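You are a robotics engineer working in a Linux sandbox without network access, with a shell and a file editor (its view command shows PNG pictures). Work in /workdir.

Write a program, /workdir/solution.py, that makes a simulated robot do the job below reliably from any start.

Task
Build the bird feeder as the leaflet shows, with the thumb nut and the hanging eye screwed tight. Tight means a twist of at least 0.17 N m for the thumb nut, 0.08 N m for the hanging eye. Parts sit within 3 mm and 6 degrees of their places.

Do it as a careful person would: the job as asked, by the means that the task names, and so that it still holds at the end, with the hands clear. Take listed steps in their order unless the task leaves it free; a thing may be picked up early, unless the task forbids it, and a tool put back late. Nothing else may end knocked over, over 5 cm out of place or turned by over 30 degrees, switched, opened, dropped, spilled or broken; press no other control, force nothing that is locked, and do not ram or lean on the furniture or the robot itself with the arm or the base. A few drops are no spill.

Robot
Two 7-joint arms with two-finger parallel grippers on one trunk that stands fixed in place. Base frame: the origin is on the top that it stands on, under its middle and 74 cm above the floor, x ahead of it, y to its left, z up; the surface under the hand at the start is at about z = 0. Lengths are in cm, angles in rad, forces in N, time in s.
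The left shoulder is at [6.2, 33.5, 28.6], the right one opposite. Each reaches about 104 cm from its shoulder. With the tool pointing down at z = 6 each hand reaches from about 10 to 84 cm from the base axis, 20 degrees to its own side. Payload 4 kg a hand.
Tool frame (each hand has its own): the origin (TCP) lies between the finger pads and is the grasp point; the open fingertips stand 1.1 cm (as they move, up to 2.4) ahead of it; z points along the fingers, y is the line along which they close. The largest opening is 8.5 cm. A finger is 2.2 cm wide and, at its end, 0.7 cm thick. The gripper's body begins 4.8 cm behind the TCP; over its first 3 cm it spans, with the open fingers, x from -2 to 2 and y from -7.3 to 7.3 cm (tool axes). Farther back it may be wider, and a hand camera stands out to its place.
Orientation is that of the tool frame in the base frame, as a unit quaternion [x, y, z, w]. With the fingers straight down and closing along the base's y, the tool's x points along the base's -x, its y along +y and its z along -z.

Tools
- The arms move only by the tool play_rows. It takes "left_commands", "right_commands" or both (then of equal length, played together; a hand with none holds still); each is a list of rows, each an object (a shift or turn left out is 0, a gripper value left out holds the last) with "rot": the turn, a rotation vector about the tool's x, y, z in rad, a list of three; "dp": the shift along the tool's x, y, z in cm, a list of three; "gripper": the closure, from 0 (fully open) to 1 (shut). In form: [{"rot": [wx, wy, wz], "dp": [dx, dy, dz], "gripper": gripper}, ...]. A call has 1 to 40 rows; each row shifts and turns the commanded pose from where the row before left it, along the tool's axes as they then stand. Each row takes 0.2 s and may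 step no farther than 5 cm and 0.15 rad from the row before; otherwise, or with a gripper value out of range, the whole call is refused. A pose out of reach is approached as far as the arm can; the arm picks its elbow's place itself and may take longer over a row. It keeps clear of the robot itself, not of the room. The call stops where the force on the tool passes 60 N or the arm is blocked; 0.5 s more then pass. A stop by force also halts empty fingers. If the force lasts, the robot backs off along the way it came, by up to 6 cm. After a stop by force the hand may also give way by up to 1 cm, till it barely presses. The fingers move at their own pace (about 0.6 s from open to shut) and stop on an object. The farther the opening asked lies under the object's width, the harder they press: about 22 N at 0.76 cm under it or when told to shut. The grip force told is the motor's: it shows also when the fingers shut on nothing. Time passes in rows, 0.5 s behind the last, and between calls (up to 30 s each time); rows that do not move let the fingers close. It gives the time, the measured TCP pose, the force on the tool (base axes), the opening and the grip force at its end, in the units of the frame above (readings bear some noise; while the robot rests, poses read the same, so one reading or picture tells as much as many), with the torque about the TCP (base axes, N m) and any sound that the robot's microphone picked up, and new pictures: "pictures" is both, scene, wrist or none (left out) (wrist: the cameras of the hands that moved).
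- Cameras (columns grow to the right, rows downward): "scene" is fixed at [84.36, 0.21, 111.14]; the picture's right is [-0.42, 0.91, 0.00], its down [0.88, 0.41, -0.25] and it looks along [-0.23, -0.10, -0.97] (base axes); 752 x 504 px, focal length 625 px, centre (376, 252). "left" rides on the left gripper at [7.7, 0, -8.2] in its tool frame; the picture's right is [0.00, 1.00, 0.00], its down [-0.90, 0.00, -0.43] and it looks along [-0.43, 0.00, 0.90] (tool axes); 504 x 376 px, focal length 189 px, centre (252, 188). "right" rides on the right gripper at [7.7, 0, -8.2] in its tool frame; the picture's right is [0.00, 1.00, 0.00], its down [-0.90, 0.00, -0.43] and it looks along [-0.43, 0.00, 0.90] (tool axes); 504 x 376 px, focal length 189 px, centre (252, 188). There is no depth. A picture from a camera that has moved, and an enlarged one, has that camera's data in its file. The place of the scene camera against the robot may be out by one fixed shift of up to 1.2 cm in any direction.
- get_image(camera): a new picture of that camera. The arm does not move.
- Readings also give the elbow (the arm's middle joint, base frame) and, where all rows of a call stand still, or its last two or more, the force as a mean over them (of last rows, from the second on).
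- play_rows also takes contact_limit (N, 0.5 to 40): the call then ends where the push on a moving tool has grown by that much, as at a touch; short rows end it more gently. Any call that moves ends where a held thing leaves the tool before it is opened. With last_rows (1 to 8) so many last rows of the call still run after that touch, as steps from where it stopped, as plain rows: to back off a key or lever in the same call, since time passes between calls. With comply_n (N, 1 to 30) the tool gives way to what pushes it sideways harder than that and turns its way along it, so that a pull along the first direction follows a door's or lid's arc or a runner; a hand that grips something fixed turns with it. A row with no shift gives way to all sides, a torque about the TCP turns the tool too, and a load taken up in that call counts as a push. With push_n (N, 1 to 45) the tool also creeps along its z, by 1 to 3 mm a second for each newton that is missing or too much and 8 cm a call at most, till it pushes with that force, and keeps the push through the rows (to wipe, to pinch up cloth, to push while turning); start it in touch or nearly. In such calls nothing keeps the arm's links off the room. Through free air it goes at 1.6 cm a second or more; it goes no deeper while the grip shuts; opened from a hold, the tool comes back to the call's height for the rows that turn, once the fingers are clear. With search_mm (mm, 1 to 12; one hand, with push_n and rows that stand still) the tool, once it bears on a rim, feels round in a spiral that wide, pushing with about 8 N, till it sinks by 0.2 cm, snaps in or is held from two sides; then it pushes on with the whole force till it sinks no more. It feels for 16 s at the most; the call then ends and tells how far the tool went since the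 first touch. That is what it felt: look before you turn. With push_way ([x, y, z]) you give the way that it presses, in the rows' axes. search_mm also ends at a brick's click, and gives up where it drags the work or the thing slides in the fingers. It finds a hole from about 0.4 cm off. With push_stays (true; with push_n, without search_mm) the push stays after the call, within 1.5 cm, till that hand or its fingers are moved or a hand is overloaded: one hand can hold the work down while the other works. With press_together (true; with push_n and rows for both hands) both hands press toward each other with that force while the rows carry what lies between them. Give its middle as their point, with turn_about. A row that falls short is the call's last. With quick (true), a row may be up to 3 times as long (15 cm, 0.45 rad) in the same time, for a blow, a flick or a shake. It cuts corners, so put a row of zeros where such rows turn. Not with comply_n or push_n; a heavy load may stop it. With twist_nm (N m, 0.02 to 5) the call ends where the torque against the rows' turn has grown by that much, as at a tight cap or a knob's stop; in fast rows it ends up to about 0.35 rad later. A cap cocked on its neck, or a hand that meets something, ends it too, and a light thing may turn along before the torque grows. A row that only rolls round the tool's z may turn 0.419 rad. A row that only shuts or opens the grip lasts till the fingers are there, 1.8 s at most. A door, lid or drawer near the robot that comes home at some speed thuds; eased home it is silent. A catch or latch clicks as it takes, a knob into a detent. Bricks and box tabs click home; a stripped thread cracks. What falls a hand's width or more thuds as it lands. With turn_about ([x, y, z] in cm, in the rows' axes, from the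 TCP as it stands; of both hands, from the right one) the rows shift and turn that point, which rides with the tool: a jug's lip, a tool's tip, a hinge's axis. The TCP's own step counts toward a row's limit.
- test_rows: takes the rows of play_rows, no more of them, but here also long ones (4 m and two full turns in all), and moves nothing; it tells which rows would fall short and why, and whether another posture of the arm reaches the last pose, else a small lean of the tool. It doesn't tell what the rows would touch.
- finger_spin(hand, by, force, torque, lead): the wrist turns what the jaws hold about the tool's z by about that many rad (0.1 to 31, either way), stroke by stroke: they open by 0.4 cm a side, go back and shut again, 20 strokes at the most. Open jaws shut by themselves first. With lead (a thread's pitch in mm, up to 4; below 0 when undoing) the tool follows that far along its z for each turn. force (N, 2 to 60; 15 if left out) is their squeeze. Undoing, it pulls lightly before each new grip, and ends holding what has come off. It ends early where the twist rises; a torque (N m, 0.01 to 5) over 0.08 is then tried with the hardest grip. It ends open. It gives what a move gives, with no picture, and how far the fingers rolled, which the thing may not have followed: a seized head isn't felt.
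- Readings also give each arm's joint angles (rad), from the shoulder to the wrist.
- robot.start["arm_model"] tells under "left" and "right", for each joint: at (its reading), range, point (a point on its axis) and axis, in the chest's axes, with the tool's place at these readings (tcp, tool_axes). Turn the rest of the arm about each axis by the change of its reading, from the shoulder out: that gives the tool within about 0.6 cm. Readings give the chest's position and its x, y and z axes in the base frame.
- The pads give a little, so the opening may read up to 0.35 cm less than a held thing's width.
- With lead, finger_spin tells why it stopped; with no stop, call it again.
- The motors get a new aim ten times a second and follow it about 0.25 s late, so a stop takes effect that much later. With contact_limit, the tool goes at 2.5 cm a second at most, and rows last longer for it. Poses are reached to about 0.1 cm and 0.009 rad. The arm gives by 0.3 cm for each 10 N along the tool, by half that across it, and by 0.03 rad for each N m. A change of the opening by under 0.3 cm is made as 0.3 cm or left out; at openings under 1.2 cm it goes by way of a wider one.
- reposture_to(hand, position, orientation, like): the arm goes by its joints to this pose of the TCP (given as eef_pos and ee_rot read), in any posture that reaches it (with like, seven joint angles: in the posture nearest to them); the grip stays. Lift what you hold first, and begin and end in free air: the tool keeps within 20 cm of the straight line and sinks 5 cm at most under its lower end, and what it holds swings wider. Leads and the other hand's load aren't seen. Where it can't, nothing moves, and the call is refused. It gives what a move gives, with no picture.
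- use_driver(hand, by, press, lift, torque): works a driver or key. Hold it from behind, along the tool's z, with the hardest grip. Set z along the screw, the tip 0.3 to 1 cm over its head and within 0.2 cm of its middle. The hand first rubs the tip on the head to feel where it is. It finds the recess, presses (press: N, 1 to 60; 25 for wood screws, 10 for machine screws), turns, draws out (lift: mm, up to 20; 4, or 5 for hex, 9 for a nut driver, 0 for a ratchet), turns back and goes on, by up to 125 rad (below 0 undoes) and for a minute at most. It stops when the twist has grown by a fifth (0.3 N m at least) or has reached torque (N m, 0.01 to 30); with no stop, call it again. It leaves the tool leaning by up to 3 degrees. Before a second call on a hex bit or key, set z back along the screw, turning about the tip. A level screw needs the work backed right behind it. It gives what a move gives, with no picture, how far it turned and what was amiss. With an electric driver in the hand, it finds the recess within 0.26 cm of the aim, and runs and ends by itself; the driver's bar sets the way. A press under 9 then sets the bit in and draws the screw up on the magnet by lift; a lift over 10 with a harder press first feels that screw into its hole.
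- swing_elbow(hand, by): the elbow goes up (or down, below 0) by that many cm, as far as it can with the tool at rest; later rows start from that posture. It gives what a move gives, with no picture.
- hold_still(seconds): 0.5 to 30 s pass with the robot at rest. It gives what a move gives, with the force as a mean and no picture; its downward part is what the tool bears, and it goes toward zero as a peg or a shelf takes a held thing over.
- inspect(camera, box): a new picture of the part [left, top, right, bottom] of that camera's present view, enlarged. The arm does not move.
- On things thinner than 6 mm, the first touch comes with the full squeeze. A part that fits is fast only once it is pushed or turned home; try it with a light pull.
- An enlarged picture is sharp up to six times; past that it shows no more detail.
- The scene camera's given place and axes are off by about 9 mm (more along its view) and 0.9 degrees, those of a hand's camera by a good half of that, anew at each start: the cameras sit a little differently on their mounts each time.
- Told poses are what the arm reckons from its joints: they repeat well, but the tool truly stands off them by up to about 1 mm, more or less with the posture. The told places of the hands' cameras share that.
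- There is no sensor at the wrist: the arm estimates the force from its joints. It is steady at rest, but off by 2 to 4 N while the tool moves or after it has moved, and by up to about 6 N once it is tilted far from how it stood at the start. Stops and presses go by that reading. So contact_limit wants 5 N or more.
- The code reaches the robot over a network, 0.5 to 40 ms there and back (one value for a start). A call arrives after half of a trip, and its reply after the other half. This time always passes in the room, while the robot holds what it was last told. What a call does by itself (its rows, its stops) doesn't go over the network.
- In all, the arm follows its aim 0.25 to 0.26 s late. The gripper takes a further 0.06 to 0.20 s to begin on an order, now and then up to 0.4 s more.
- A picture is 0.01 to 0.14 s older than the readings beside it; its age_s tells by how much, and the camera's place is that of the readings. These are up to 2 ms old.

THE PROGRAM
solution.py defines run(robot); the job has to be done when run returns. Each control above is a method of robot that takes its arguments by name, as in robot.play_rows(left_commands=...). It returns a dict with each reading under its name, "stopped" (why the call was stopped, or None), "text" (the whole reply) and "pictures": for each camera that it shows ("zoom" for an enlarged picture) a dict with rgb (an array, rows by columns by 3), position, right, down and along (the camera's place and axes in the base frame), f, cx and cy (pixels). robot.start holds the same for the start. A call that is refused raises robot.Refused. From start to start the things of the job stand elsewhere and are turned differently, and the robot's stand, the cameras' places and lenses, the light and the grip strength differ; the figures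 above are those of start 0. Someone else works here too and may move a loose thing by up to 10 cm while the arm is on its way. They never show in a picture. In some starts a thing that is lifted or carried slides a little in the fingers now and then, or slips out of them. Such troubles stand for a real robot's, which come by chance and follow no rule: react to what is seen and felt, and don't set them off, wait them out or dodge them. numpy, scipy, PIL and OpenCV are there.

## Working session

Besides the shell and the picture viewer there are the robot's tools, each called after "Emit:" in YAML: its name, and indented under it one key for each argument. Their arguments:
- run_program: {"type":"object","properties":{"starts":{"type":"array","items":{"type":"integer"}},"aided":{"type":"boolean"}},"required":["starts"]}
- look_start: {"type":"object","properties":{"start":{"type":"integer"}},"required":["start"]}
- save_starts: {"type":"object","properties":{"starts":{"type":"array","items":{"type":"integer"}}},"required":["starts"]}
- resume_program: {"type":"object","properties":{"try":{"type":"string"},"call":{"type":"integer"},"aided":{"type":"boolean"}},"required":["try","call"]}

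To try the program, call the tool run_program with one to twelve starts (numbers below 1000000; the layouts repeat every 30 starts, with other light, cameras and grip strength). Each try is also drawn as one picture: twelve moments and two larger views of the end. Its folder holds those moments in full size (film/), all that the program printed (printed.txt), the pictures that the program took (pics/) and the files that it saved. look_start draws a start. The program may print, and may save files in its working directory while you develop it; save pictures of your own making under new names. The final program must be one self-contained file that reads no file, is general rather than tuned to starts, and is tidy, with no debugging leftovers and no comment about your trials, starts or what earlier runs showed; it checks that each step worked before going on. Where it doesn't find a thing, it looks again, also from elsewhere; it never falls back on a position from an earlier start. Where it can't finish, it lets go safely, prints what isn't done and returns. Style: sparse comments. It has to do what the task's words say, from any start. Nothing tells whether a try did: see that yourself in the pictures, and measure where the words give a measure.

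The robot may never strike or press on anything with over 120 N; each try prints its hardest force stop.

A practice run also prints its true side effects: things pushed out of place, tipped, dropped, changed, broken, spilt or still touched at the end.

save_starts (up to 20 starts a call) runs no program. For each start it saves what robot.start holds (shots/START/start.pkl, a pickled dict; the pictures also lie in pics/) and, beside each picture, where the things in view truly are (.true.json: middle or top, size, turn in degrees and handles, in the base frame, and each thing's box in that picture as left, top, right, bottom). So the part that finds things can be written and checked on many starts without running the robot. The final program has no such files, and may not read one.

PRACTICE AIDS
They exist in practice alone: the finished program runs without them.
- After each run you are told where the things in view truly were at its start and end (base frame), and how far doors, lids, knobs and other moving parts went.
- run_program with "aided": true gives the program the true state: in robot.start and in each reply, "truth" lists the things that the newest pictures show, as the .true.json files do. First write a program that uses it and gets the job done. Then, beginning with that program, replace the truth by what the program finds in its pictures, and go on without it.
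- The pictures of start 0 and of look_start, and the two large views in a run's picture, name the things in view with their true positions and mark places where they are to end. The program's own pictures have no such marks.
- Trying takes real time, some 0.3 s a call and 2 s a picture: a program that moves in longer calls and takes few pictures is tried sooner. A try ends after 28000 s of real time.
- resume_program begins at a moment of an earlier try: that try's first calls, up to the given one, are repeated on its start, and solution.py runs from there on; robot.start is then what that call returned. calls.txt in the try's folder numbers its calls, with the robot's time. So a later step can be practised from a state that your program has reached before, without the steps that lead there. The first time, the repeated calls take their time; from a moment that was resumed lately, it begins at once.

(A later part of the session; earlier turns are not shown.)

```bash
cd /workdir && cat dev/m_main.py dev/g_look.py
```

```text
# ---------------------------------------------------------------- the job

def get_ready(rig):
    """Clears the view, sets the cameras right by the base, and finds everything."""
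    for arm in rig.arms.values():
        arm.go([Pose(vec(*arm.pose.p[:2], max(HIGH, arm.pose.p[2])), arm.pose.R)], strict=False)
    for arm in rig.arms.values():
        arm.park()
    survey(rig, ("base",), ("base", "leaflet"))
    for arm in 2 * sorted(rig.arms.values(), key=lambda arm: abs(norm((rig.base.centre - arm.chain.shoulder)[:2]) - 45)):
        for thing in rig.of_kind("base") + rig.of_kind("holder") + rig.of_kind("roof"):
            if not arm.camera.calibrated:
                with contextlib.suppress(Failed):
                    use(arm)
                    arm.camera.calibrate(thing)
        if arm.camera.calibrated and not rig.scene.calibrated:
            arm.park()
            rig.scene.calibrate(rig.base)
            for leaflet in rig.of_kind("leaflet"):
                rig.forget(leaflet)
            rig.scene.search(rig.scene.view())
            if "leaflet" in rig.missing():
                survey(rig, (), ("leaflet",))
    if not rig.workers():
        raise Failed("neither hand gets a good look at the base")


def set_aside(arm):
    """Leaves the held thing on a roomy spot near by."""
    thing = arm.held
    for spot in good_spots(arm.rig, thing, arm, [arm], 12):
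        visit = best_visit(visits_to_lay(arm, thing, arm.hold, arm.grip.width, places_at(thing.kind, arm.grip, spot)), 2)
        if visit:
            return lay(visit)
    raise Failed(f"there is no room to set the {thing.kind} down")


def fetch(rig, seats):
    """Takes the part that comes next, or clears the way to it."""
    kind = seats[0].kind
    started = [thing for thing in rig.of_kind(kind) if thing.fitted and kind in SCREWED]
    if started:
        visits = list(filter(None, (visit_to_take(arm, started[0], GRIPS[kind][0]) for arm in rig.workers())))
        if not visits:
            raise Failed(f"the {kind} cannot be reached")
        if screw_on(min(visits, key=lambda visit: visit.cost), seats[0]):
            seats.clear()
        return
    visit = Planner(rig, seats).choose([thing for thing in rig.loose() if thing.kind == kind])
    LOG('TAKE', visit.thing.kind, visit.arm.name, visit.thing.centre.round(), visit.aside, rig.caution, rig.state['time'])
    take(visit)
    if visit.aside and visit.arm.held:
        set_aside(visit.arm)


def deliver(arm, seats):
    """Brings the held part to its seat, or to where it can be taken better."""
    for ample in (arm.rig.supposing, contextlib.nullcontext) if arm.held.kind == seats[0].kind else ():
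        with ample():
            visit = arm.grip.final and arm.setbacks < 2 and visit_to_seat(arm, arm.held, arm.hold, arm.grip.width, seats)
            visit = visit or Planner(arm.rig, seats).relay(arm, arm.held, arm.hold, arm.grip)
        if visit and visit.seat:
            seat_part(visit)
            return seats.remove(visit.seat)
        if visit:
            LOG('LAY', visit.place.p.round(), round(visit.place.tilt / DEG))
            return lay(visit)
    return set_aside(arm)


def advance(rig, seats):
    """Does the next thing towards filling one of the seats."""
    arm = next((arm for arm in rig.arms.values() if arm.held), None)
    if "base" in rig.missing():
        survey(rig, ("base",))
    if arm and arm.held:
        deliver(arm, seats)
        return
    search_seats(rig, seats)
    if seats:
        survey(rig, ("base", seats[0].kind))
        fetch(rig, seats)


def persist(work, done, setbacks):
    """Repeats some work till it is done, through so many setbacks."""
    for _ in range(4 * setbacks):
        if done():
            return
        try:
            work()
        except Failed as trouble:
            print(f"Setback: {trouble}.")
            setbacks -= 4 if isinstance(trouble, Stuck) else 1
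            if setbacks <= 0:
                raise
    raise Failed("the work makes no headway")


def clear_away(rig):
    """Sets down what is held and takes the hands away."""
    for arm in sorted(rig.arms.values(), key=lambda arm: arm is not rig.active):
        with contextlib.suppress(Failed):
            persist(lambda: set_aside(arm), lambda: arm.held is None, 3)
        with contextlib.suppress(Failed):
            if arm.held:
                arm.go([arm.pose.shifted(-arm.pose.p[2] * UP)], step=0.5, strict=False, contact_limit=7)
                let_go(arm, min(arm.gap + 2, OPEN))
        with contextlib.suppress(Failed):
            arm.park()


def run(robot):
    rig, steps = Rig(robot), [list(seats) for seats in STEPS]
    try:
        persist(lambda: get_ready(rig), lambda: rig.scene.calibrated, 5)
        for seats in steps:
            persist(lambda: advance(rig, seats), lambda: not seats, 8 + 2 * len(seats))
        print("The feeder is built.")
    except Failed as trouble:
        print(f"Stopped: {trouble}. Not done:", ", ".join(seat.kind for seats in steps for seat in seats))
    clear_away(rig)
# ---------------------------------------------------------------- looking

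def zoom_box(view, points, margin):
    """The part of a picture that holds the points."""
    pixels = np.clip(view.project(points), 0, view.size)
    pad = margin * view.scale(points.mean(0))
    low, high = pixels.min(0) - pad, pixels.max(0) + pad
    half = view.size * np.clip(((high - low) / view.size).max(), 1 / 6, 1) / 2
    middle = np.clip((low + high) / 2, half, view.size - half)
    return [int(round(v)) for v in (*(middle - half), *(middle + half))]


def table_colour(view):
    """The commonest pale colour in front of the robot."""
    points = view.on_level(np.dstack(np.meshgrid(*(np.arange(0, n, 3) for n in view.size))), 0)
    near = (np.abs(points[..., 0] - 45) < 35) & (np.abs(points[..., 1]) < 60) & ~view.covered([], 0)[::3, ::3]
    colours = view.smooth[::3, ::3][near if near.sum() > 500 else ...].reshape(-1, 3) + 4
    hues = np.log(colours[:, [0, 2]] / colours[:, 1:2])
    pale = (colours[:, 1] > 0.8 * np.percentile(colours[:, 1], 85)) & (colours.max(1) < 256) & (np.abs(hues) < 0.4).all(1)
    colours, hues = colours[pale], hues[pale]
    if len(colours) < 50:
        return view.white
    counts = np.histogram2d(*hues.T, bins=80, range=[(-0.4, 0.4)] * 2)[0]
    peak = (np.array(np.unravel_index(cv2.GaussianBlur(counts, (0, 0), 1).argmax(), counts.shape)) + 0.5) / 100 - 0.4
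    return np.median(colours[np.linalg.norm(hues - peak, axis=1) < 0.025], 0) - 4


class Camera:
    """Finds things and keeps track of them."""

    def __init__(self, rig, name):
        self.rig, self.name = rig, name
        self.wide = View(rig.state["pictures"][name])
        self.error, self.white, self.calibrated = Pose(), table_colour(self.wide), False

    def picture(self, points, margin):
        if points is None:
            return self.rig.call("get_image", camera=self.name)["pictures"][self.name]
        return self.rig.call("inspect", camera=self.name, box=zoom_box(self.wide, points, margin))["pictures"]["zoom"]

    def close_up(self, kind, pose, margin):
        """The nut is enlarged less, so that its knurl passes for a smooth rim."""
        return self.view(pose @ SKINS[kind], max(margin, 3.0) if kind == "nut" else margin)

    def beside(self, thing):
        """What may hide parts of a thing. A tube in the hand is looked through."""
        rig = self.rig
        clear = [thing] + [arm.held for arm in rig.arms.values() if arm.held and arm.held.kind == "tube"]
        riders = [replace(r, pose=thing.pose @ rig.lost["base"].inverse() @ r.pose) for r in rig.riders if thing.kind == "base"]
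        return riders + [other for other in rig.things if other not in clear and norm(other.centre - thing.centre) < 40]

    def doubt_at(self, point):
        return 0.003 * norm(point - self.wide.frame.p) if self.calibrated else 0.025 * norm(point - self.wide.frame.p)

    def fit_standing(self, thing, doubt, views=None, sink=0.08, lean=None):
        """Fits a thing that rests on a level surface."""
        views = views or [self.close_up(thing.kind, thing.pose, 0.4 + 2 * doubt)]
        lean = lean or (0.003 if thing.level else 0.03)
        spin = 1e-4 if thing.kind in ROUND and thing.level else min(0.25, 0.01 + doubt / BOUNDS[thing.kind][1] / 1.5)
        return fit_shape(views, thing.kind, thing.pose, [doubt, doubt, sink, lean, lean, spin], others=self.beside(thing))

    def guesses(self, view, kind, point, reach):
        """How a thing, or one that looks much like it, may lie round a point: scores and things, the best first."""
        found = []
        for kind in ("cone", "nut") if TINT_OF[kind] == "yellow" else (kind,):
            for score, pose in Matcher(view, kind, point, reach, alike(self.rig.things, kind)).best(rests(kind)):
                found.append((score - 0.05 * (pose.tilt > 0.1 and kind != "eye"), Thing(kind, pose)))
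        return sorted(found, key=lambda entry: -entry[0])

    def refine(self, view, thing):
        """Puts a guessed pose right; tells how well the thing's edges show."""
        loose = {} if self.calibrated else {"sink": 1.0, "lean": 0.015}
        centre = thing.centre
        if thing.kind == "base":
            thing.pose = self.fit_standing(thing, 0.3, [view], **loose).pose
            thing.pose = best_turn(view, thing)
        fit = self.fit_standing(thing, 0.25, [view], **loose)
        skin = fit.pose @ SKINS[thing.kind]
        if not thing.level and fit.support < 0.8 and any(other.distance(skin, 1).min() < 0.5 for other in self.beside(thing)):
            leaning = self.fit_standing(thing, 0.3, [view], 0.3, 0.2)
            fit = leaning if leaning.support > fit.support + 0.1 else fit
        if thing.level:
            middle = fit.pose @ BOUNDS[thing.kind][0]
            fit.pose = fit.pose.shifted(view.on_level(view.project(middle), centre[2]) - middle)
            up = rot_x(PI * (thing.pose.tilt > 1))
            R = rot_z(0 if thing.kind in ROUND else fit.pose.yaw) @ up
            fit.pose = Pose(fit.pose @ BOUNDS[thing.kind][0] - R @ BOUNDS[thing.kind][0], R)
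        thing.pose, thing.doubt = fit.pose if thing.level else standing(thing, fit.pose), self.doubt_at(thing.centre)
        return fit.support * (fit.count > 40)

    def confirm(self, guess):
        """Looks closely at a guess; gives the thing that is there, if any."""
        view, best = self.close_up(guess.kind, guess.pose, 2.5), (1.15, None)
        guesses = self.guesses(view, guess.kind, guess.centre, 1.5)
        for score, rough in guesses[:5]:
            if score < max(0.3, guesses[0][0] - 0.15) or best[0] > score + 0.88:
                break
            for floor in self.rig.floors(rough):
                there = view.on_level(view.project(rough.centre), rough.centre[2] + floor)
                thing = Thing(rough.kind, rough.pose.shifted(there - rough.centre))
                support = self.refine(view, thing)
                LOG('confirm', self.name, thing.kind, round(score, 2), round(support, 2), thing.pose.p.round(1), round(thing.pose.tilt / DEG), self.rig.plausible(thing))
                if support < 0.4:
                    break
                merit, thing = (score + support, thing) if self.rig.plausible(thing) else (score + support - 0.15, None)
                if support > 0.6 and merit > best[0]:
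                    best = merit, thing
        return best[1]

    def find(self, view, kind, spots, least):
        """Tries spots, the likeliest first; tells whether anything was found."""
        guesses = [self.guesses(view, kind, point, reach)[0] for point, reach in spots]
        count = len(self.rig.things)
        LOG('spots', kind, [(round(s, 2), *g.centre[:2].round()) for s, g in guesses if s > 0.3])
        guesses = [(score, guess) for score, guess in guesses if score > least and on_table(view, guess, self.rig.things)]
        for _, guess in sorted(guesses, key=lambda entry: -entry[0])[:6]:
            thing = kind in self.rig.missing() and self.confirm(guess)
            if thing and thing.kind in self.rig.missing():
                self.rig.add(thing)
        return len(self.rig.things) > count

    def search(self, view, kinds=tuple(COUNTS)):
        """Adds the missing things that a view shows."""
        rig = self.rig
        for kind in kinds:
            tried = []
            while kind in rig.missing() and kind != "leaflet":
                spots = [(point, reach) for point, reach in blobs(view, kind, rig.things) if all(norm(point - old) > 0.7 for old in tried)]
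                tried += [point for point, _ in spots]
                if not self.find(view, kind, spots, 0.42):
                    break
            if kind == "leaflet" and kind in rig.missing():
                pose, score = find_leaflet(view, rig.things)
                LOG('leaflet', round(score, 2))
                if score > 0.36:
                    rig.add(Thing(kind, pose, 0.5 + self.doubt_at(pose.p)))
        for kind in set(kinds) & set(rig.missing()) - set(FIXTURES):
            points = np.array([holder.pose @ vec(0, y, 3) for holder in rig.of_kind("holder") for y in HOLDER_SOCKETS]).reshape(-1, 3)
            points = points[view.shows(points, 5)]
            self.find(view, kind, [(point, 3.5) for point in points[view.unhidden(points, [])]], 0.27)

    def review(self, view, things):
        """Forgets those things that a view shows to be gone, and puts the others right."""
        for thing in things:
            points = (thing.pose @ SKINS[thing.kind])[::5]
            if np.mean(view.shows(points, 5) & view.unhidden(points, [t for t in self.beside(thing) if not t.fitted])) < 0.7:
                continue
            doubt = max(0.2, thing.doubt, self.doubt_at(thing.centre))
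            fit = self.fit_standing(thing, doubt, [view])
            if fit.support < 0.55:
                fit = self.fit_standing(thing, doubt)
            if fit.count > (120 if thing.kind == "base" else 25) and (fit.support < 0.42 or norm(fit.pose.p - thing.pose.p) > 0.3 + 2 * doubt):
                LOG('gone', self.name, thing.kind, round(fit.support, 2), np.round(fit.pose.p - thing.pose.p, 2))
                self.rig.forget(thing)
            elif fit.support > 0.6 and self.doubt_at(thing.centre) < thing.doubt:
                self.rig.move(thing, standing(thing, fit.pose), self.doubt_at(thing.centre))


class SceneCamera(Camera):
    def __init__(self, rig):
        super().__init__(rig, "scene")

    def view(self, points=None, margin=0.4):
        """A new picture, enlarged round the points if there are any."""
        balls = [ball for arm in self.rig.arms.values() for ball in arm.screen(True)]
        return View(self.picture(points, margin), self.error, self.white, None, balls)

    def calibrate(self, base):
        """Finds where the camera stands, from the base whose place the hands have measured."""
        self.white = table_colour(self.view())
        view = self.close_up("base", base.pose, 6.0)
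        seen = Matcher(view, "base", base.centre, 6.0, []).best([base.pose])[0][1]
        views = [self.close_up("base", seen, 1.5), self.view(seen @ DISH, 1.5)]
        for doubt in (1.0, 0.3):
            fit = fit_shape(views, "base", seen, doubt * vec(0.5, 0.5, 1.0, 0.015, 0.015, 0.03))
            seen = fit.pose
        LOG('scene', round(fit.support, 2), np.round(seen.p - base.pose.p, 2))
        if fit.support < 0.5:
            raise Failed("the scene camera does not show the base clearly")
        self.wide.frame = base.pose @ seen.inverse() @ self.wide.told
        self.error, self.calibrated = self.wide.told.inverse() @ self.wide.frame, True


class HandCamera(Camera):
    def __init__(self, arm):
        super().__init__(arm.rig, arm.name)
        self.arm, self.mount = arm, arm.pose.inverse() @ self.wide.told

    def view(self, points=None, margin=0.4):
        """A new picture, enlarged round the points if there are any."""
        arm = self.arm
        self.wide.frame = arm.pose @ self.mount @ self.error
        picture = self.picture(points, margin)
        pads, rest = hand_solids(arm.gap)
        if arm.held:
            arm.held.pose = arm.pose @ arm.hold
        return View(picture, self.error, self.white, (arm.pose, pads + rest[:7]), arm.screen(False) + arm.other.screen(True))

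    def fit_held(self, view=None):
        """Fits the thing between the fingers, as near as may be to where it sat before."""
        arm, others, tips = self.arm, self.beside(self.arm.held), vec(0, 0, 1.2)
        view = view or self.close_up(arm.held.kind, arm.pose @ arm.hold, 0.9)

        def fit(doubt):
            spread = doubt * vec(0.25, 0.06, 0.25, 0.015, 0.08, 0.02)
            return fit_shape([view], arm.held.kind, arm.pose @ arm.hold, spread, arm.pose.R, others, arm.pose @ tips, doubt > 0.5)

        best, pivot, sight = fit(0.1), arm.hold.local(tips), unit(arm.pose @ tips - view.frame.p)
        for doubt in (1.0, 2.5):
            loose = fit(doubt) if best.support < 0.92 else best
            if loose.support > best.support + 0.05 + 0.2 * min(abs((loose.pose @ pivot - best.pose @ pivot) @ sight), 0.5):
                best = loose
        if arm.held.kind == "ring":
            best.pose = best.pose @ port_turn(view, Thing("ring", best.pose))
        return best

    def calibrate(self, thing):
        """Finds how the camera sits on its mount, from views of one thing all round."""
        arm = self.arm
        top = max((thing.pose @ SKINS[thing.kind])[:, 2].max(), 8)
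        sightings, seen = [], Thing(thing.kind, thing.pose)

        def look(doubt):
            views = [self.view(seen.pose @ SKINS[seen.kind], 2.5 * doubt)]
            if seen.kind == "base":
                views.insert(0, self.view(seen.pose @ DISH, 2.5 * doubt))
            return views[0], fit_shape(views, seen.kind, seen.pose, [doubt, doubt, 0.5, 0.012, 0.012, 0.05], others=self.beside(thing))

        def sight():
            if not sightings:
                fit = look(0.7 + thing.doubt)[1]
                seen.pose = fit.pose if fit.support > 0.45 else seen.pose
            view, fit = look(0.7)
            if fit.support < 0.45:
                return
            sightings.append((view.told, view.frame, fit))
            self.error, seen.pose, _ = lens_error_from(sightings, seen.pose) if len(sightings) > 1 else (self.error, fit.pose, 0)

        inward = unit((arm.chain.shoulder - thing.centre) * vec(1, 1, 0))
        spots = [vec(*thing.centre[:2], top + rise) + nearer * inward for rise, nearer in ((5, 0), (10, 0), (10, 6))]
        rolls = ([Leg(Pose(spot, tool_axes(arm.pose.yaw + start + way * k)), arm.gap) for k in (0, 2, 4)]
                 for spot in spots for start in (0, 0.8, -0.8, 1.6, -1.6, 2.4, -2.4, PI) for way in (1, -1))
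        roll = next((legs for legs in rolls if len(arm.postures_for(legs)[0]) and arm.way_clear(legs[0].pose, legs)), None)
        if not roll:
            raise Blocked(f"the {arm.name} hand cannot look down on the {thing.kind}")
        arm.travel(roll)
        self.white = table_colour(self.view())
        for leg in roll:
            arm.go([leg.pose])
            sight()
        for back in (0, 1.2, 2.4):
            yaw = roll[2].pose.yaw - back * np.sign(wrap(roll[1].pose.yaw - roll[0].pose.yaw))
            leg = Leg(Pose(roll[0].pose.p + (2 * UP if top > 10 else -3 * UP) + 2 * heading(yaw), tool_axes(yaw, 30 * DEG)), arm.gap)
            if len(sightings) < 5 and arm.can_follow(arm.q, arm.pose, [leg])[0][0] and arm.way_clear(arm.pose, [leg]):
                arm.go([leg.pose])
                sight()
        groups = (group for n in (5, 4, 3) for group in itertools.combinations(sightings, n))
        results = (lens_error_from(group, seen.pose) for group in groups)
        self.error, seen.pose, misfit = next((result for result in results if result[2] < 1.0), (Pose(), None, None))
        if misfit is None:
            raise Failed(f"the views of the {thing.kind} do not agree")
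        self.rig.move(thing, standing(thing, seen.pose))
        self.calibrated = True
        LOG('cal', self.name, thing.kind, len(sightings), round(misfit, 2), np.round(self.error.p, 2), show(thing.pose), self.rig.state['time'])


def standing(thing, pose):
    """A fitted pose made plain: level at the thing's height if it stands, in its rest if it lies on the table."""
    if thing.level:
        return Pose(vec(*pose.p[:2], thing.pose.p[2]), rot_z(0 if thing.kind in ROUND else pose.yaw - thing.pose.yaw) @ thing.pose.R)
    if pose.tilt < 0.3:
        return pose
    roll = bearing(pose.R.T @ np.cross(UP, pose.R[:, 2]))
    pose = pose @ Pose(R=rot_z(roll if thing.kind in ROUND else PI * round(roll / PI)))
    centre = pose @ BOUNDS[thing.kind][0]
    lying = (resting(thing.kind, tilt, pose.yaw).shifted(centre * vec(1, 1, 0)) for tilt in RESTS[thing.kind])
    return next((rest for rest in lying if rest.apart(pose, 2) < 0.35), pose)


def levelled(kind, pose):
    """The same for a pose that was found without a guess."""
    thing = Thing(kind, pose)
    if thing.level:
        over = pose.tilt > 1 and kind not in ("ring", "tube")
        upright = resting(kind, 180 * over, pose.yaw * (kind not in ROUND))
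        shift = thing.centre - upright @ BOUNDS[kind][0]
        return upright.shifted(shift * vec(1, 1, abs(shift[2]) > 0.3))
    return standing(thing, pose)


def port_turn(view, ring):
    """The turn of a ring that puts its brass ports where the picture shows them."""
    angles = np.arange(0, 360, 2) * DEG
    rim = np.arange(12) * PI / 6
    around = angles[:, None] + 0.5 / 2.95 * np.cos(rim)
    points = ring.pose @ np.stack([2.97 * np.cos(around), 2.97 * np.sin(around), 1.6 + 0.5 * np.sin(rim) + 0 * around], -1)
    facing = ((points - ring.centre) * unit(view.frame.p - points)).sum(-1) > 0.8
    r, g, b = np.moveaxis(view.sample(view.smooth, view.project(points)), -1, 0)
    brass = np.clip((r - b) / (r + g + b + 20) * 5 - 0.2, 0, 1) * (r > 0.95 * g) * facing * view.shows(points)
    score = brass.mean(1).reshape(4, -1).sum(0)
    mean = np.sum(score ** 4 * np.exp(4j * angles[:45]))
    LOG('port', round(np.angle(mean) / 4 / DEG, 1), round(score.max(), 2))
    return Pose(R=rot_z(np.angle(mean) / 4 if score.max() > 0.3 else 0))
```

```bash
cd /workdir && cat dev/h_plan.py
```

```text
# ---------------------------------------------------------------- choosing grips

RISE = 7.0
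SLANT = 0.65
LEANS = (0, 20, -20, 30, -30, 40, -40, 50, -50, 60, -60)


@dataclass(eq=False)
class Grip:
    """A way to hold a thing: the tool's pose in the thing's frame. A final one can bring it into its seat."""
    tool: Pose
    width: float
    cost: float
    final: bool


def grips(height, width, depth, leans, spins=(0,), cost=0.0):
    """Final grips that pinch a thing's axis at a height, that deep between the fingertips; leans and spins in degrees."""
    found = []
    for (rank, lean), spin in itertools.product(enumerate(leans), spins):
        R = tool_axes(spin * DEG, lean * DEG)
        found.append(Grip(Pose(height * UP - (fingertip(width) - depth) * R[:, 2], R), width, cost + 0.25 * rank, True))
    return found


GRIPS = {
    "perch": grips(4.0, 5.0, 1.2, (22, 32, 14, 42), (90,)) + grips(4.0, 1.2, 1.0, (32, 42), cost=4.0),
    "cone": grips(2.9, 1.8, 0.9, (36, 43)),
    "ring": grips(3.35, 5.9, 1.1, (36, 41), (0, 15, 30, 45, 60, 75)),
    "tube": grips(3.8, 5.0, 1.3, (36, 43)),
    "roof": grips(3.8, 2.36, 1.0, (0,)) + grips(4.2, 2.36, 0.85, (15, -15), cost=0.5),
    "nut": grips(1.0, 2.5, 0.7, (0,)),
    "eye": grips(2.56, 0.56, 0.9, (0,)),
}
# Where a thing can be pinched: a point, an axis, the width, and whether it is round about that axis or flat across it.
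PINCHES = {
    "perch": [((0, 0, 4), 0, 5.0, False), ((1.9, 0, 4), 0, 1.2, True), ((-1.9, 0, 4), 0, 1.2, True), ((0, 0, 1.8), 0, 1.38, False)],
    "cone": [((0, 0, 2.5), 2, 1.8, True), ((0, 0, 0.2), 2, 4.1, True)],
    "ring": [((0, 0, 1.6), 2, 5.9, True), ((0, 2.7, 1.6), 2, 3.18, False)],
    "tube": [((0, 0, 2.9), 2, 5.0, True), ((0, 2.3, 2.7), 2, 5.47, False)],
    "roof": [((0, 0, 4.0), 2, 2.36, True)],
    "nut": [((0, 0, 1.1), 2, 2.5, True), ((0, 0, 0.55), 2, 2.5, True), ((0, 0, 0.75), 2, 1.5, False)],
    "eye": [((0, 0, 0.8), 2, 2.0, True), ((0, 0, 2.56), 0, 2.7, False), ((0, 0, 2.9), 1, 0.56, False)],
}
# A part that is let go with so much tilt, in degrees, drops flat on its foot.
TIPS = {"cone": (20, 33), "ring": (20,), "tube": (12,), "nut": (20,)}


@functools.cache
def makeshift_grips(kind, up):
    """Grips, as deep as the ground allows, for a thing that has that side up; those with the jaws level cost least."""
    found, up = [], unit(up)
    floor = (SKINS[kind] @ up).min()
    for rank, (point, axis, width, circular) in enumerate(PINCHES[kind]):
        axis, shut, skin = np.eye(3)[axis], hand_skin(width), hand_skin(width + 0.15)
        side = unit(np.cross(up, axis) + vec(0, 1e-6, 0))
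        if circular:
            lines = [about(axis, roll) @ side for roll in ((0, 0.45, -0.45) if abs(axis @ up) < 0.95 else (0,))]
        else:
            lines = [np.cross(side, up) if abs(axis @ up) < 0.15 else axis]
        for line, yaw, lean, (across, depth) in itertools.product(lines, (0, PI), LEANS, ((0, 1.2), (0.65, 0.5), (-0.3, 0.5))):
            ahead = unit(np.cross(line, up))
            R = np.column_stack([ahead, line, np.cross(ahead, line)]) @ tool_axes(yaw, lean * DEG)
            tool = Pose(point - R @ vec(across * np.sign(lean), 0, fingertip(width) - depth), R)
            rise = max(0.0, floor + 0.1 - (tool @ shut @ up).min())
            for more in (0, 0.2, 0.4) if abs(line @ up) < SLANT else ():
                raised = tool.shifted((rise + more) * unit(np.cross(ahead, line)))
                x, _, z = raised.local(point)
                if abs(x) < 0.85 and fingertip(width) - z > 0.25 and distance_to(SOLIDS[kind], raised @ skin, 0.1).min() > 0.02:
                    cost = 0.3 * rank + abs(lean) / 80 + max(0, 0.9 + z - fingertip(width)) + 8 * abs(line @ up)
                    found.append(Grip(raised, width, cost, False))
                    break
    return found


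def symmetries(kind):
    """The turns of an upright thing that leave it the same."""
    count = 2 if kind in ("perch", "eye") else 4 if kind == "ring" else 24
    return [Pose(R=rot_z(2 * PI * k / count)) for k in range(count)]


def rest_of(thing):
    """Which of its rests a thing is in; the upright one is 0, and any other pose comes last."""
    rests, rolled = RESTS[thing.kind], thing.kind not in ROUND and abs(thing.pose.R[2, 0]) > 0.15
    return next((k for k, tilt in enumerate(rests) if abs(tilt * DEG - thing.pose.tilt) < 0.2 and not rolled), len(rests))


@functools.cache
def layings(kind, grip):
    """The best rest in which a thing can be left from a grip, and its poses as it is let go."""
    skin = hand_skin(grip.width)
    for rank, tilt in enumerate(RESTS[kind]):
        for tip in (0,) + TIPS.get(kind, ()) * (rank == 0):
            poses = [resting(kind, tilt + tip, 0) @ Pose(R=rot_z(k * PI / 2)) for k in range(4 if tilt + tip else 1)]
            poses += [resting(kind, 180 - tip, 0) @ Pose(R=rot_z(k * PI)) for k in (0, 1) if kind in ("ring", "tube") and not rank]
            tools = [(pose, pose @ grip.tool) for pose in poses[::1 if kind in ROUND else 2]]
            drops = [(pose, 0.07 - (tool @ skin)[:, 2].min()) for pose, tool in tools
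                     if tool.R[2, 2] < (-0.45 if kind in TIPS else -0.3) and abs(tool.R[2, 1]) < 0.1]
            poses = [pose.shifted(max(drop, 0) * UP) for pose, drop in drops if drop < (0.4 if rank else 0)]
            if poses:
                return rank, poses
    poses = [Pose(R=tool_axes(0, lean * DEG)) @ grip.tool.inverse() for lean in (0, 20, -20, 40, -40)]
    points = np.vstack([SKINS[kind], grip.tool @ skin])
    poses = [pose.shifted(-vec(*(pose @ BOUNDS[kind][0])[:2], (pose @ points)[:, 2].min())) for pose in poses]
    return len(RESTS[kind]), [min(poses, key=lambda pose: (pose @ BOUNDS[kind][0])[2])]


def settled(kind, pose):
    """How a thing lies once it has been let go."""
    if kind in ("ring", "tube") and pose.tilt > 2.5:
        return Pose((pose @ (2 * BOUNDS[kind][0])) * vec(1, 1, 0))
    return Pose(pose.p * vec(1, 1, 0)) if kind in TIPS and 0.05 < pose.tilt < 0.7 else pose


@dataclass
class Visit:
    """A way down to where a thing is taken or left. place: the thing's pose there."""
    arm: Arm
    thing: Thing
    legs: list
    place: Pose
    cost: float
    grip: Grip = None
    seat: Seat = None
    aside: bool = False

    @property
    def tool(self):
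        return self.legs[1].pose


def ease(arm, tool):
    """A rough cost of a pose for an arm; infinite where it is plainly out of reach."""
    line = tool.p - arm.chain.wrist * tool.R[:, 2] - arm.chain.shoulder
    span = norm(line)
    if tool.R[2, 2] > -0.3 or abs(tool.R[2, 1]) > SLANT or not 26 < span < arm.chain.upper + arm.chain.fore - 0.8:
        return math.inf
    return ((span - 52) / 20) ** 2 + 0.1 * abs(wrap(tool.yaw - arm.pose.yaw)) + 2 * max(0, unit(line) @ tool.R[:, 2] - 0.2)


def good_visits(visits, enough):
    """The first few visits that can be made, the likeliest first."""
    for visit in sorted((v for v in visits if v.cost < math.inf), key=lambda v: v.cost):
        arm, legs = visit.arm, visit.legs
        if any(other is arm and tool.apart(visit.tool) < 5 for other, tool in arm.rig.barred):
            continue
        if enough and arm.tool_clear([visit.tool], legs[1]) and len(arm.chain.postures(visit.tool)[0]):
            costs = arm.postures_for(legs)[1]
            if len(costs) and arm.way_clear(legs[0].pose, legs):
                visit.cost += costs.min() + (0 if arm.tool_clear([visit.tool], replace(legs[1], room=1.0)) else 0.6)
                enough -= 1
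                yield visit


def best_visit(visits, enough):
    return min(good_visits(visits, enough), key=lambda visit: visit.cost, default=None)


def on_rod(rig, thing):
    return norm((thing.centre - rig.base.pose.p)[:2]) < 2.6


def half_turn(tool, thing):
    return [Leg(tool @ Pose(R=rot_z(roll)), 4.0, 0.2, spare=(thing,)) for roll in (PI / 2, PI, PI + 0.3)]


def in_the_dark(arm, thing, tool):
    """Whether something stands between the hand's camera and the thing on the way down."""
    eye = tool @ arm.camera.mount.p
    lines = np.vstack([np.linspace(thing.centre, eye + rise * UP, 12)[1:] for rise in (0, RISE)])
    return any(other.distance(lines, 0.5).min() < 0.4 for other in arm.rig.loose() if other is not thing and other.kind not in FIXTURES)


def ways_to_take(arm, thing, grip):
    rise = max(RISE, ROD_TOP + 4 - thing.centre[2]) if on_rod(arm.rig, thing) else RISE
    spun = thing.pose.tilt < 0.3 if grip.final else thing.level and thing.kind in ROUND
    for symmetry in symmetries(thing.kind if grip.final else "nut") if spun else [Pose()]:
        tool = thing.pose @ symmetry @ grip.tool
        cost = grip.cost + ease(arm, tool)
        cost += 2.5 * (cost < math.inf and in_the_dark(arm, thing, tool))
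        for margin, room, extra in ((1.0, 0.3, 0.0), (0.5, 0.3, 1.0), (0.4, 0.05, 4.0)) if cost < math.inf else ():
            gap = min(grip.width + 2 * margin, OPEN)
            legs = [Leg(tool.shifted(rise * UP), gap, 1.0), Leg(tool, gap, room, spare=(thing,), table=0.06),
                    Leg(tool, grip.width, room / 3, spare=(thing,), table=0.06)] + half_turn(tool, thing) * thing.fitted
            yield Visit(arm, thing, legs, thing.pose, cost + extra, grip)


def visit_to_take(arm, thing, grip, enough=3):
    return best_visit(ways_to_take(arm, thing, grip), enough)


def visit_to_seat(arm, thing, hold, width, seats, enough=3):
    base, visits = arm.rig.base, []
    for seat in seats:
        for symmetry in symmetries("nut" if seat.kind == "eye" else seat.kind):
            place = base.pose @ seat.pose @ symmetry
            tool = place @ hold.inverse()
            rise = RISE if seat.kind == "perch" else ROD_TOP + RISE - place.p[2]
            legs = [Leg(tool.shifted(rise * UP), width, 1.0, hold @ SKINS[seat.kind], (thing,)),
                    Leg(tool, width + 1.0, 0.2, spare=(thing,)),
                    Leg(tool @ Pose((0, 0, -6)), width + 1.0, 0.2, spare=(thing,))]
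            if seat.kind in SCREWED:
                legs[2:] = half_turn(tool, thing)
            visits.append(Visit(arm, thing, legs, place, (ease(arm, tool) + ease(arm, legs[0].pose)) / 2, seat=seat))
    return best_visit(visits, enough)


def visits_to_lay(arm, thing, hold, width, places):
    for place in places:
        tool = place @ hold.inverse()
        legs = [Leg(tool.shifted(RISE * UP), width, 1.0, hold @ SKINS[thing.kind], (thing,)),
                Leg(tool, min(width + 2.0, OPEN), 1.0, spare=(thing,), table=-0.15)]
        yield Visit(arm, thing, legs, place, ease(arm, tool))


def table_points(rig, margin, step):
    """A grid over the part of the table where things have been seen."""
    hull = cv2.convexHull(np.array(rig.ground or [(25, -40), (25, 40), (65, 40), (65, -40)], np.float32))
    grid = itertools.product(np.arange(-30, 100, step), np.arange(-90, 90, step))
    return np.array([(x, y, 1.5) for x, y in grid if cv2.pointPolygonTest(hull, (x, y), True) > -margin]).reshape(-1, 3)


def free_spots(rig, thing):
    """Open places on the table, with the room round each."""
    spots = table_points(rig, -1.5, 3.0)
    room = np.min([other.distance(spots, 20) - other.doubt for other in rig.things if other is not thing], 0)
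    room -= np.linalg.norm(SKINS[thing.kind][:, :2], axis=1).max()
    return [(spot * vec(1, 1, 0), min(r, 9.0)) for spot, r in zip(spots, room) if r > 2.5]


def good_spots(rig, thing, arm, takers, count):
    """A few roomy places, well apart, that are handy for an arm and for one of those that take over."""
    def remoteness(spot, a):
        return ((norm((spot - a.chain.shoulder)[:2]) - 47) / 16) ** 2

    chosen = []
    for spot, _ in sorted(free_spots(rig, thing), key=lambda s: remoteness(s[0], arm) + min(remoteness(s[0], a) for a in takers) - s[1] / 2.5):
        if len(chosen) < count and all(norm(spot - other) > 7 for other in chosen):
            chosen.append(spot)
    return chosen


def places_at(kind, grip, spot):
    return [Pose(spot, rot_z(yaw)) @ pose for yaw in np.arange(18) * PI / 9 for pose in layings(kind, grip)[1]]


def takings(rig, thing, below, enough):
    """Visits to take a thing in makeshift grips that can leave it in a rest under below; the better rests first."""
    visits = []
    for grip in makeshift_grips(thing.kind, tuple(thing.pose.R[2].round(2) + 0.0)):
        rank = layings(thing.kind, grip)[0]
        for arm in rig.workers() if rank < below else ():
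            visits += [replace(v, cost=v.cost + 10 * rank + (arm is not rig.active)) for v in ways_to_take(arm, thing, grip)]
    tried = []
    for visit in sorted(visits, key=lambda visit: visit.cost):
        if len(tried) < enough and all(other.arm is not visit.arm or other.tool.apart(visit.tool) > 4 for other in tried):
            if best_visit([visit], 1):
                tried.append(visit)
                yield visit


class Planner:
    """Finds which hand takes which thing for a step, and where the thing is set down between."""

    def __init__(self, rig, seats):
        self.rig, self.seats, self.kind = rig, seats, seats[0].kind
        self.endings = {}

    def ending(self, arm, grip, thing):
        """The cost of seating the thing from a grip, or None."""
        if (arm, grip) not in self.endings:
            visit = visit_to_seat(arm, thing, grip.tool.inverse(), grip.width, self.seats, 2)
            self.endings[arm, grip] = visit.cost if visit else None
        return self.endings[arm, grip]

    def direct(self, thing, enough=3):
        """Takings from which the thing goes straight to its seat."""
        found = []
        for arm in self.rig.workers() if thing.pose.tilt < 0.3 else ():
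            fitting = (grip for grip in GRIPS[self.kind] if self.ending(arm, grip, thing) is not None)
            visits = filter(None, (visit_to_take(arm, thing, grip, enough) for grip in fitting))
            for visit in itertools.islice(visits, enough):
                visit.cost += self.endings[arm, visit.grip]
                found.append(visit)
        return found

    def relay(self, arm, thing, hold, grip, effort=10):
        """A visit that sets a thing down where it is a step nearer to its seat."""
        finishers = [a for a in self.rig.workers() if any(self.ending(a, g, thing) is not None for g in GRIPS[self.kind])]
        for spot in good_spots(self.rig, thing, arm, finishers, effort) if finishers else ():
            visits = visits_to_lay(arm, thing, hold, grip.width, places_at(self.kind, grip, spot))
            for visit in good_visits(visits, 1 + effort // 2):
                with self.rig.supposing(thing, settled(self.kind, visit.place)):
                    if self.direct(thing, 1) or self.onward(thing, rest_of(thing), 2):
                        return visit
        return None

    def onward(self, thing, below, effort=10):
        """A taking from which the thing can be set down in a rest under below, a step nearer to its seat."""
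        visits = takings(self.rig, thing, min(below, len(RESTS[self.kind])), effort)
        return next((v for v in visits if self.relay(v.arm, thing, v.grip.tool.inverse(), v.grip, effort)), None)

    def shifting(self, thing):
        """Any taking, to leave the thing in the open however it falls."""
        return next((replace(visit, aside=True) for visit in takings(self.rig, thing, math.inf, 1)), None)

    def clearing(self, thing):
        """A taking of a part that stands in the way of another."""
        others = [other for other in self.rig.loose() if other.kind not in FIXTURES and 0 < norm(other.centre - thing.centre) < 20]
        others.sort(key=lambda other: norm(other.centre - thing.centre))
        for group in [[other] for other in others] + [others]:
            with contextlib.ExitStack() as stack:
                for other in group:
                    stack.enter_context(self.rig.supposing(other, Pose(-100 * UP)))
                helps = self.shifting(thing)
            visit = helps and next(filter(None, map(self.shifting, group)), None)
            if visit:
                return visit
        return None

    def choose(self, things):
        """The best visit to take one of the things, or else what is in their way.
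        One that has fallen into the feeder comes first, then the most awkward."""
        things = [thing for thing in things if norm((thing.centre - self.rig.base.pose.p)[:2]) < 8] or things
        for caution in (1.0, 0.4):
            with self.rig.supposing():
                self.rig.caution, self.endings = caution, {}
                visits = [min(found, key=lambda v: v.cost + (v.arm is not self.rig.active)) for found in map(self.direct, things) if found]
                if visits:
                    return max(visits, key=lambda visit: visit.cost - 2 * (visit.arm is not self.rig.active))
                ways = (lambda thing: self.onward(thing, rest_of(thing) + 1),) + (self.shifting, self.clearing) * (caution < 1)
                visit = next(filter(None, (way(thing) for way in ways for thing in things)), None)
                if visit:
                    return visit
        self.rig.barred.clear()
        raise Stuck(f"no way to take the {self.kind} is free")
```

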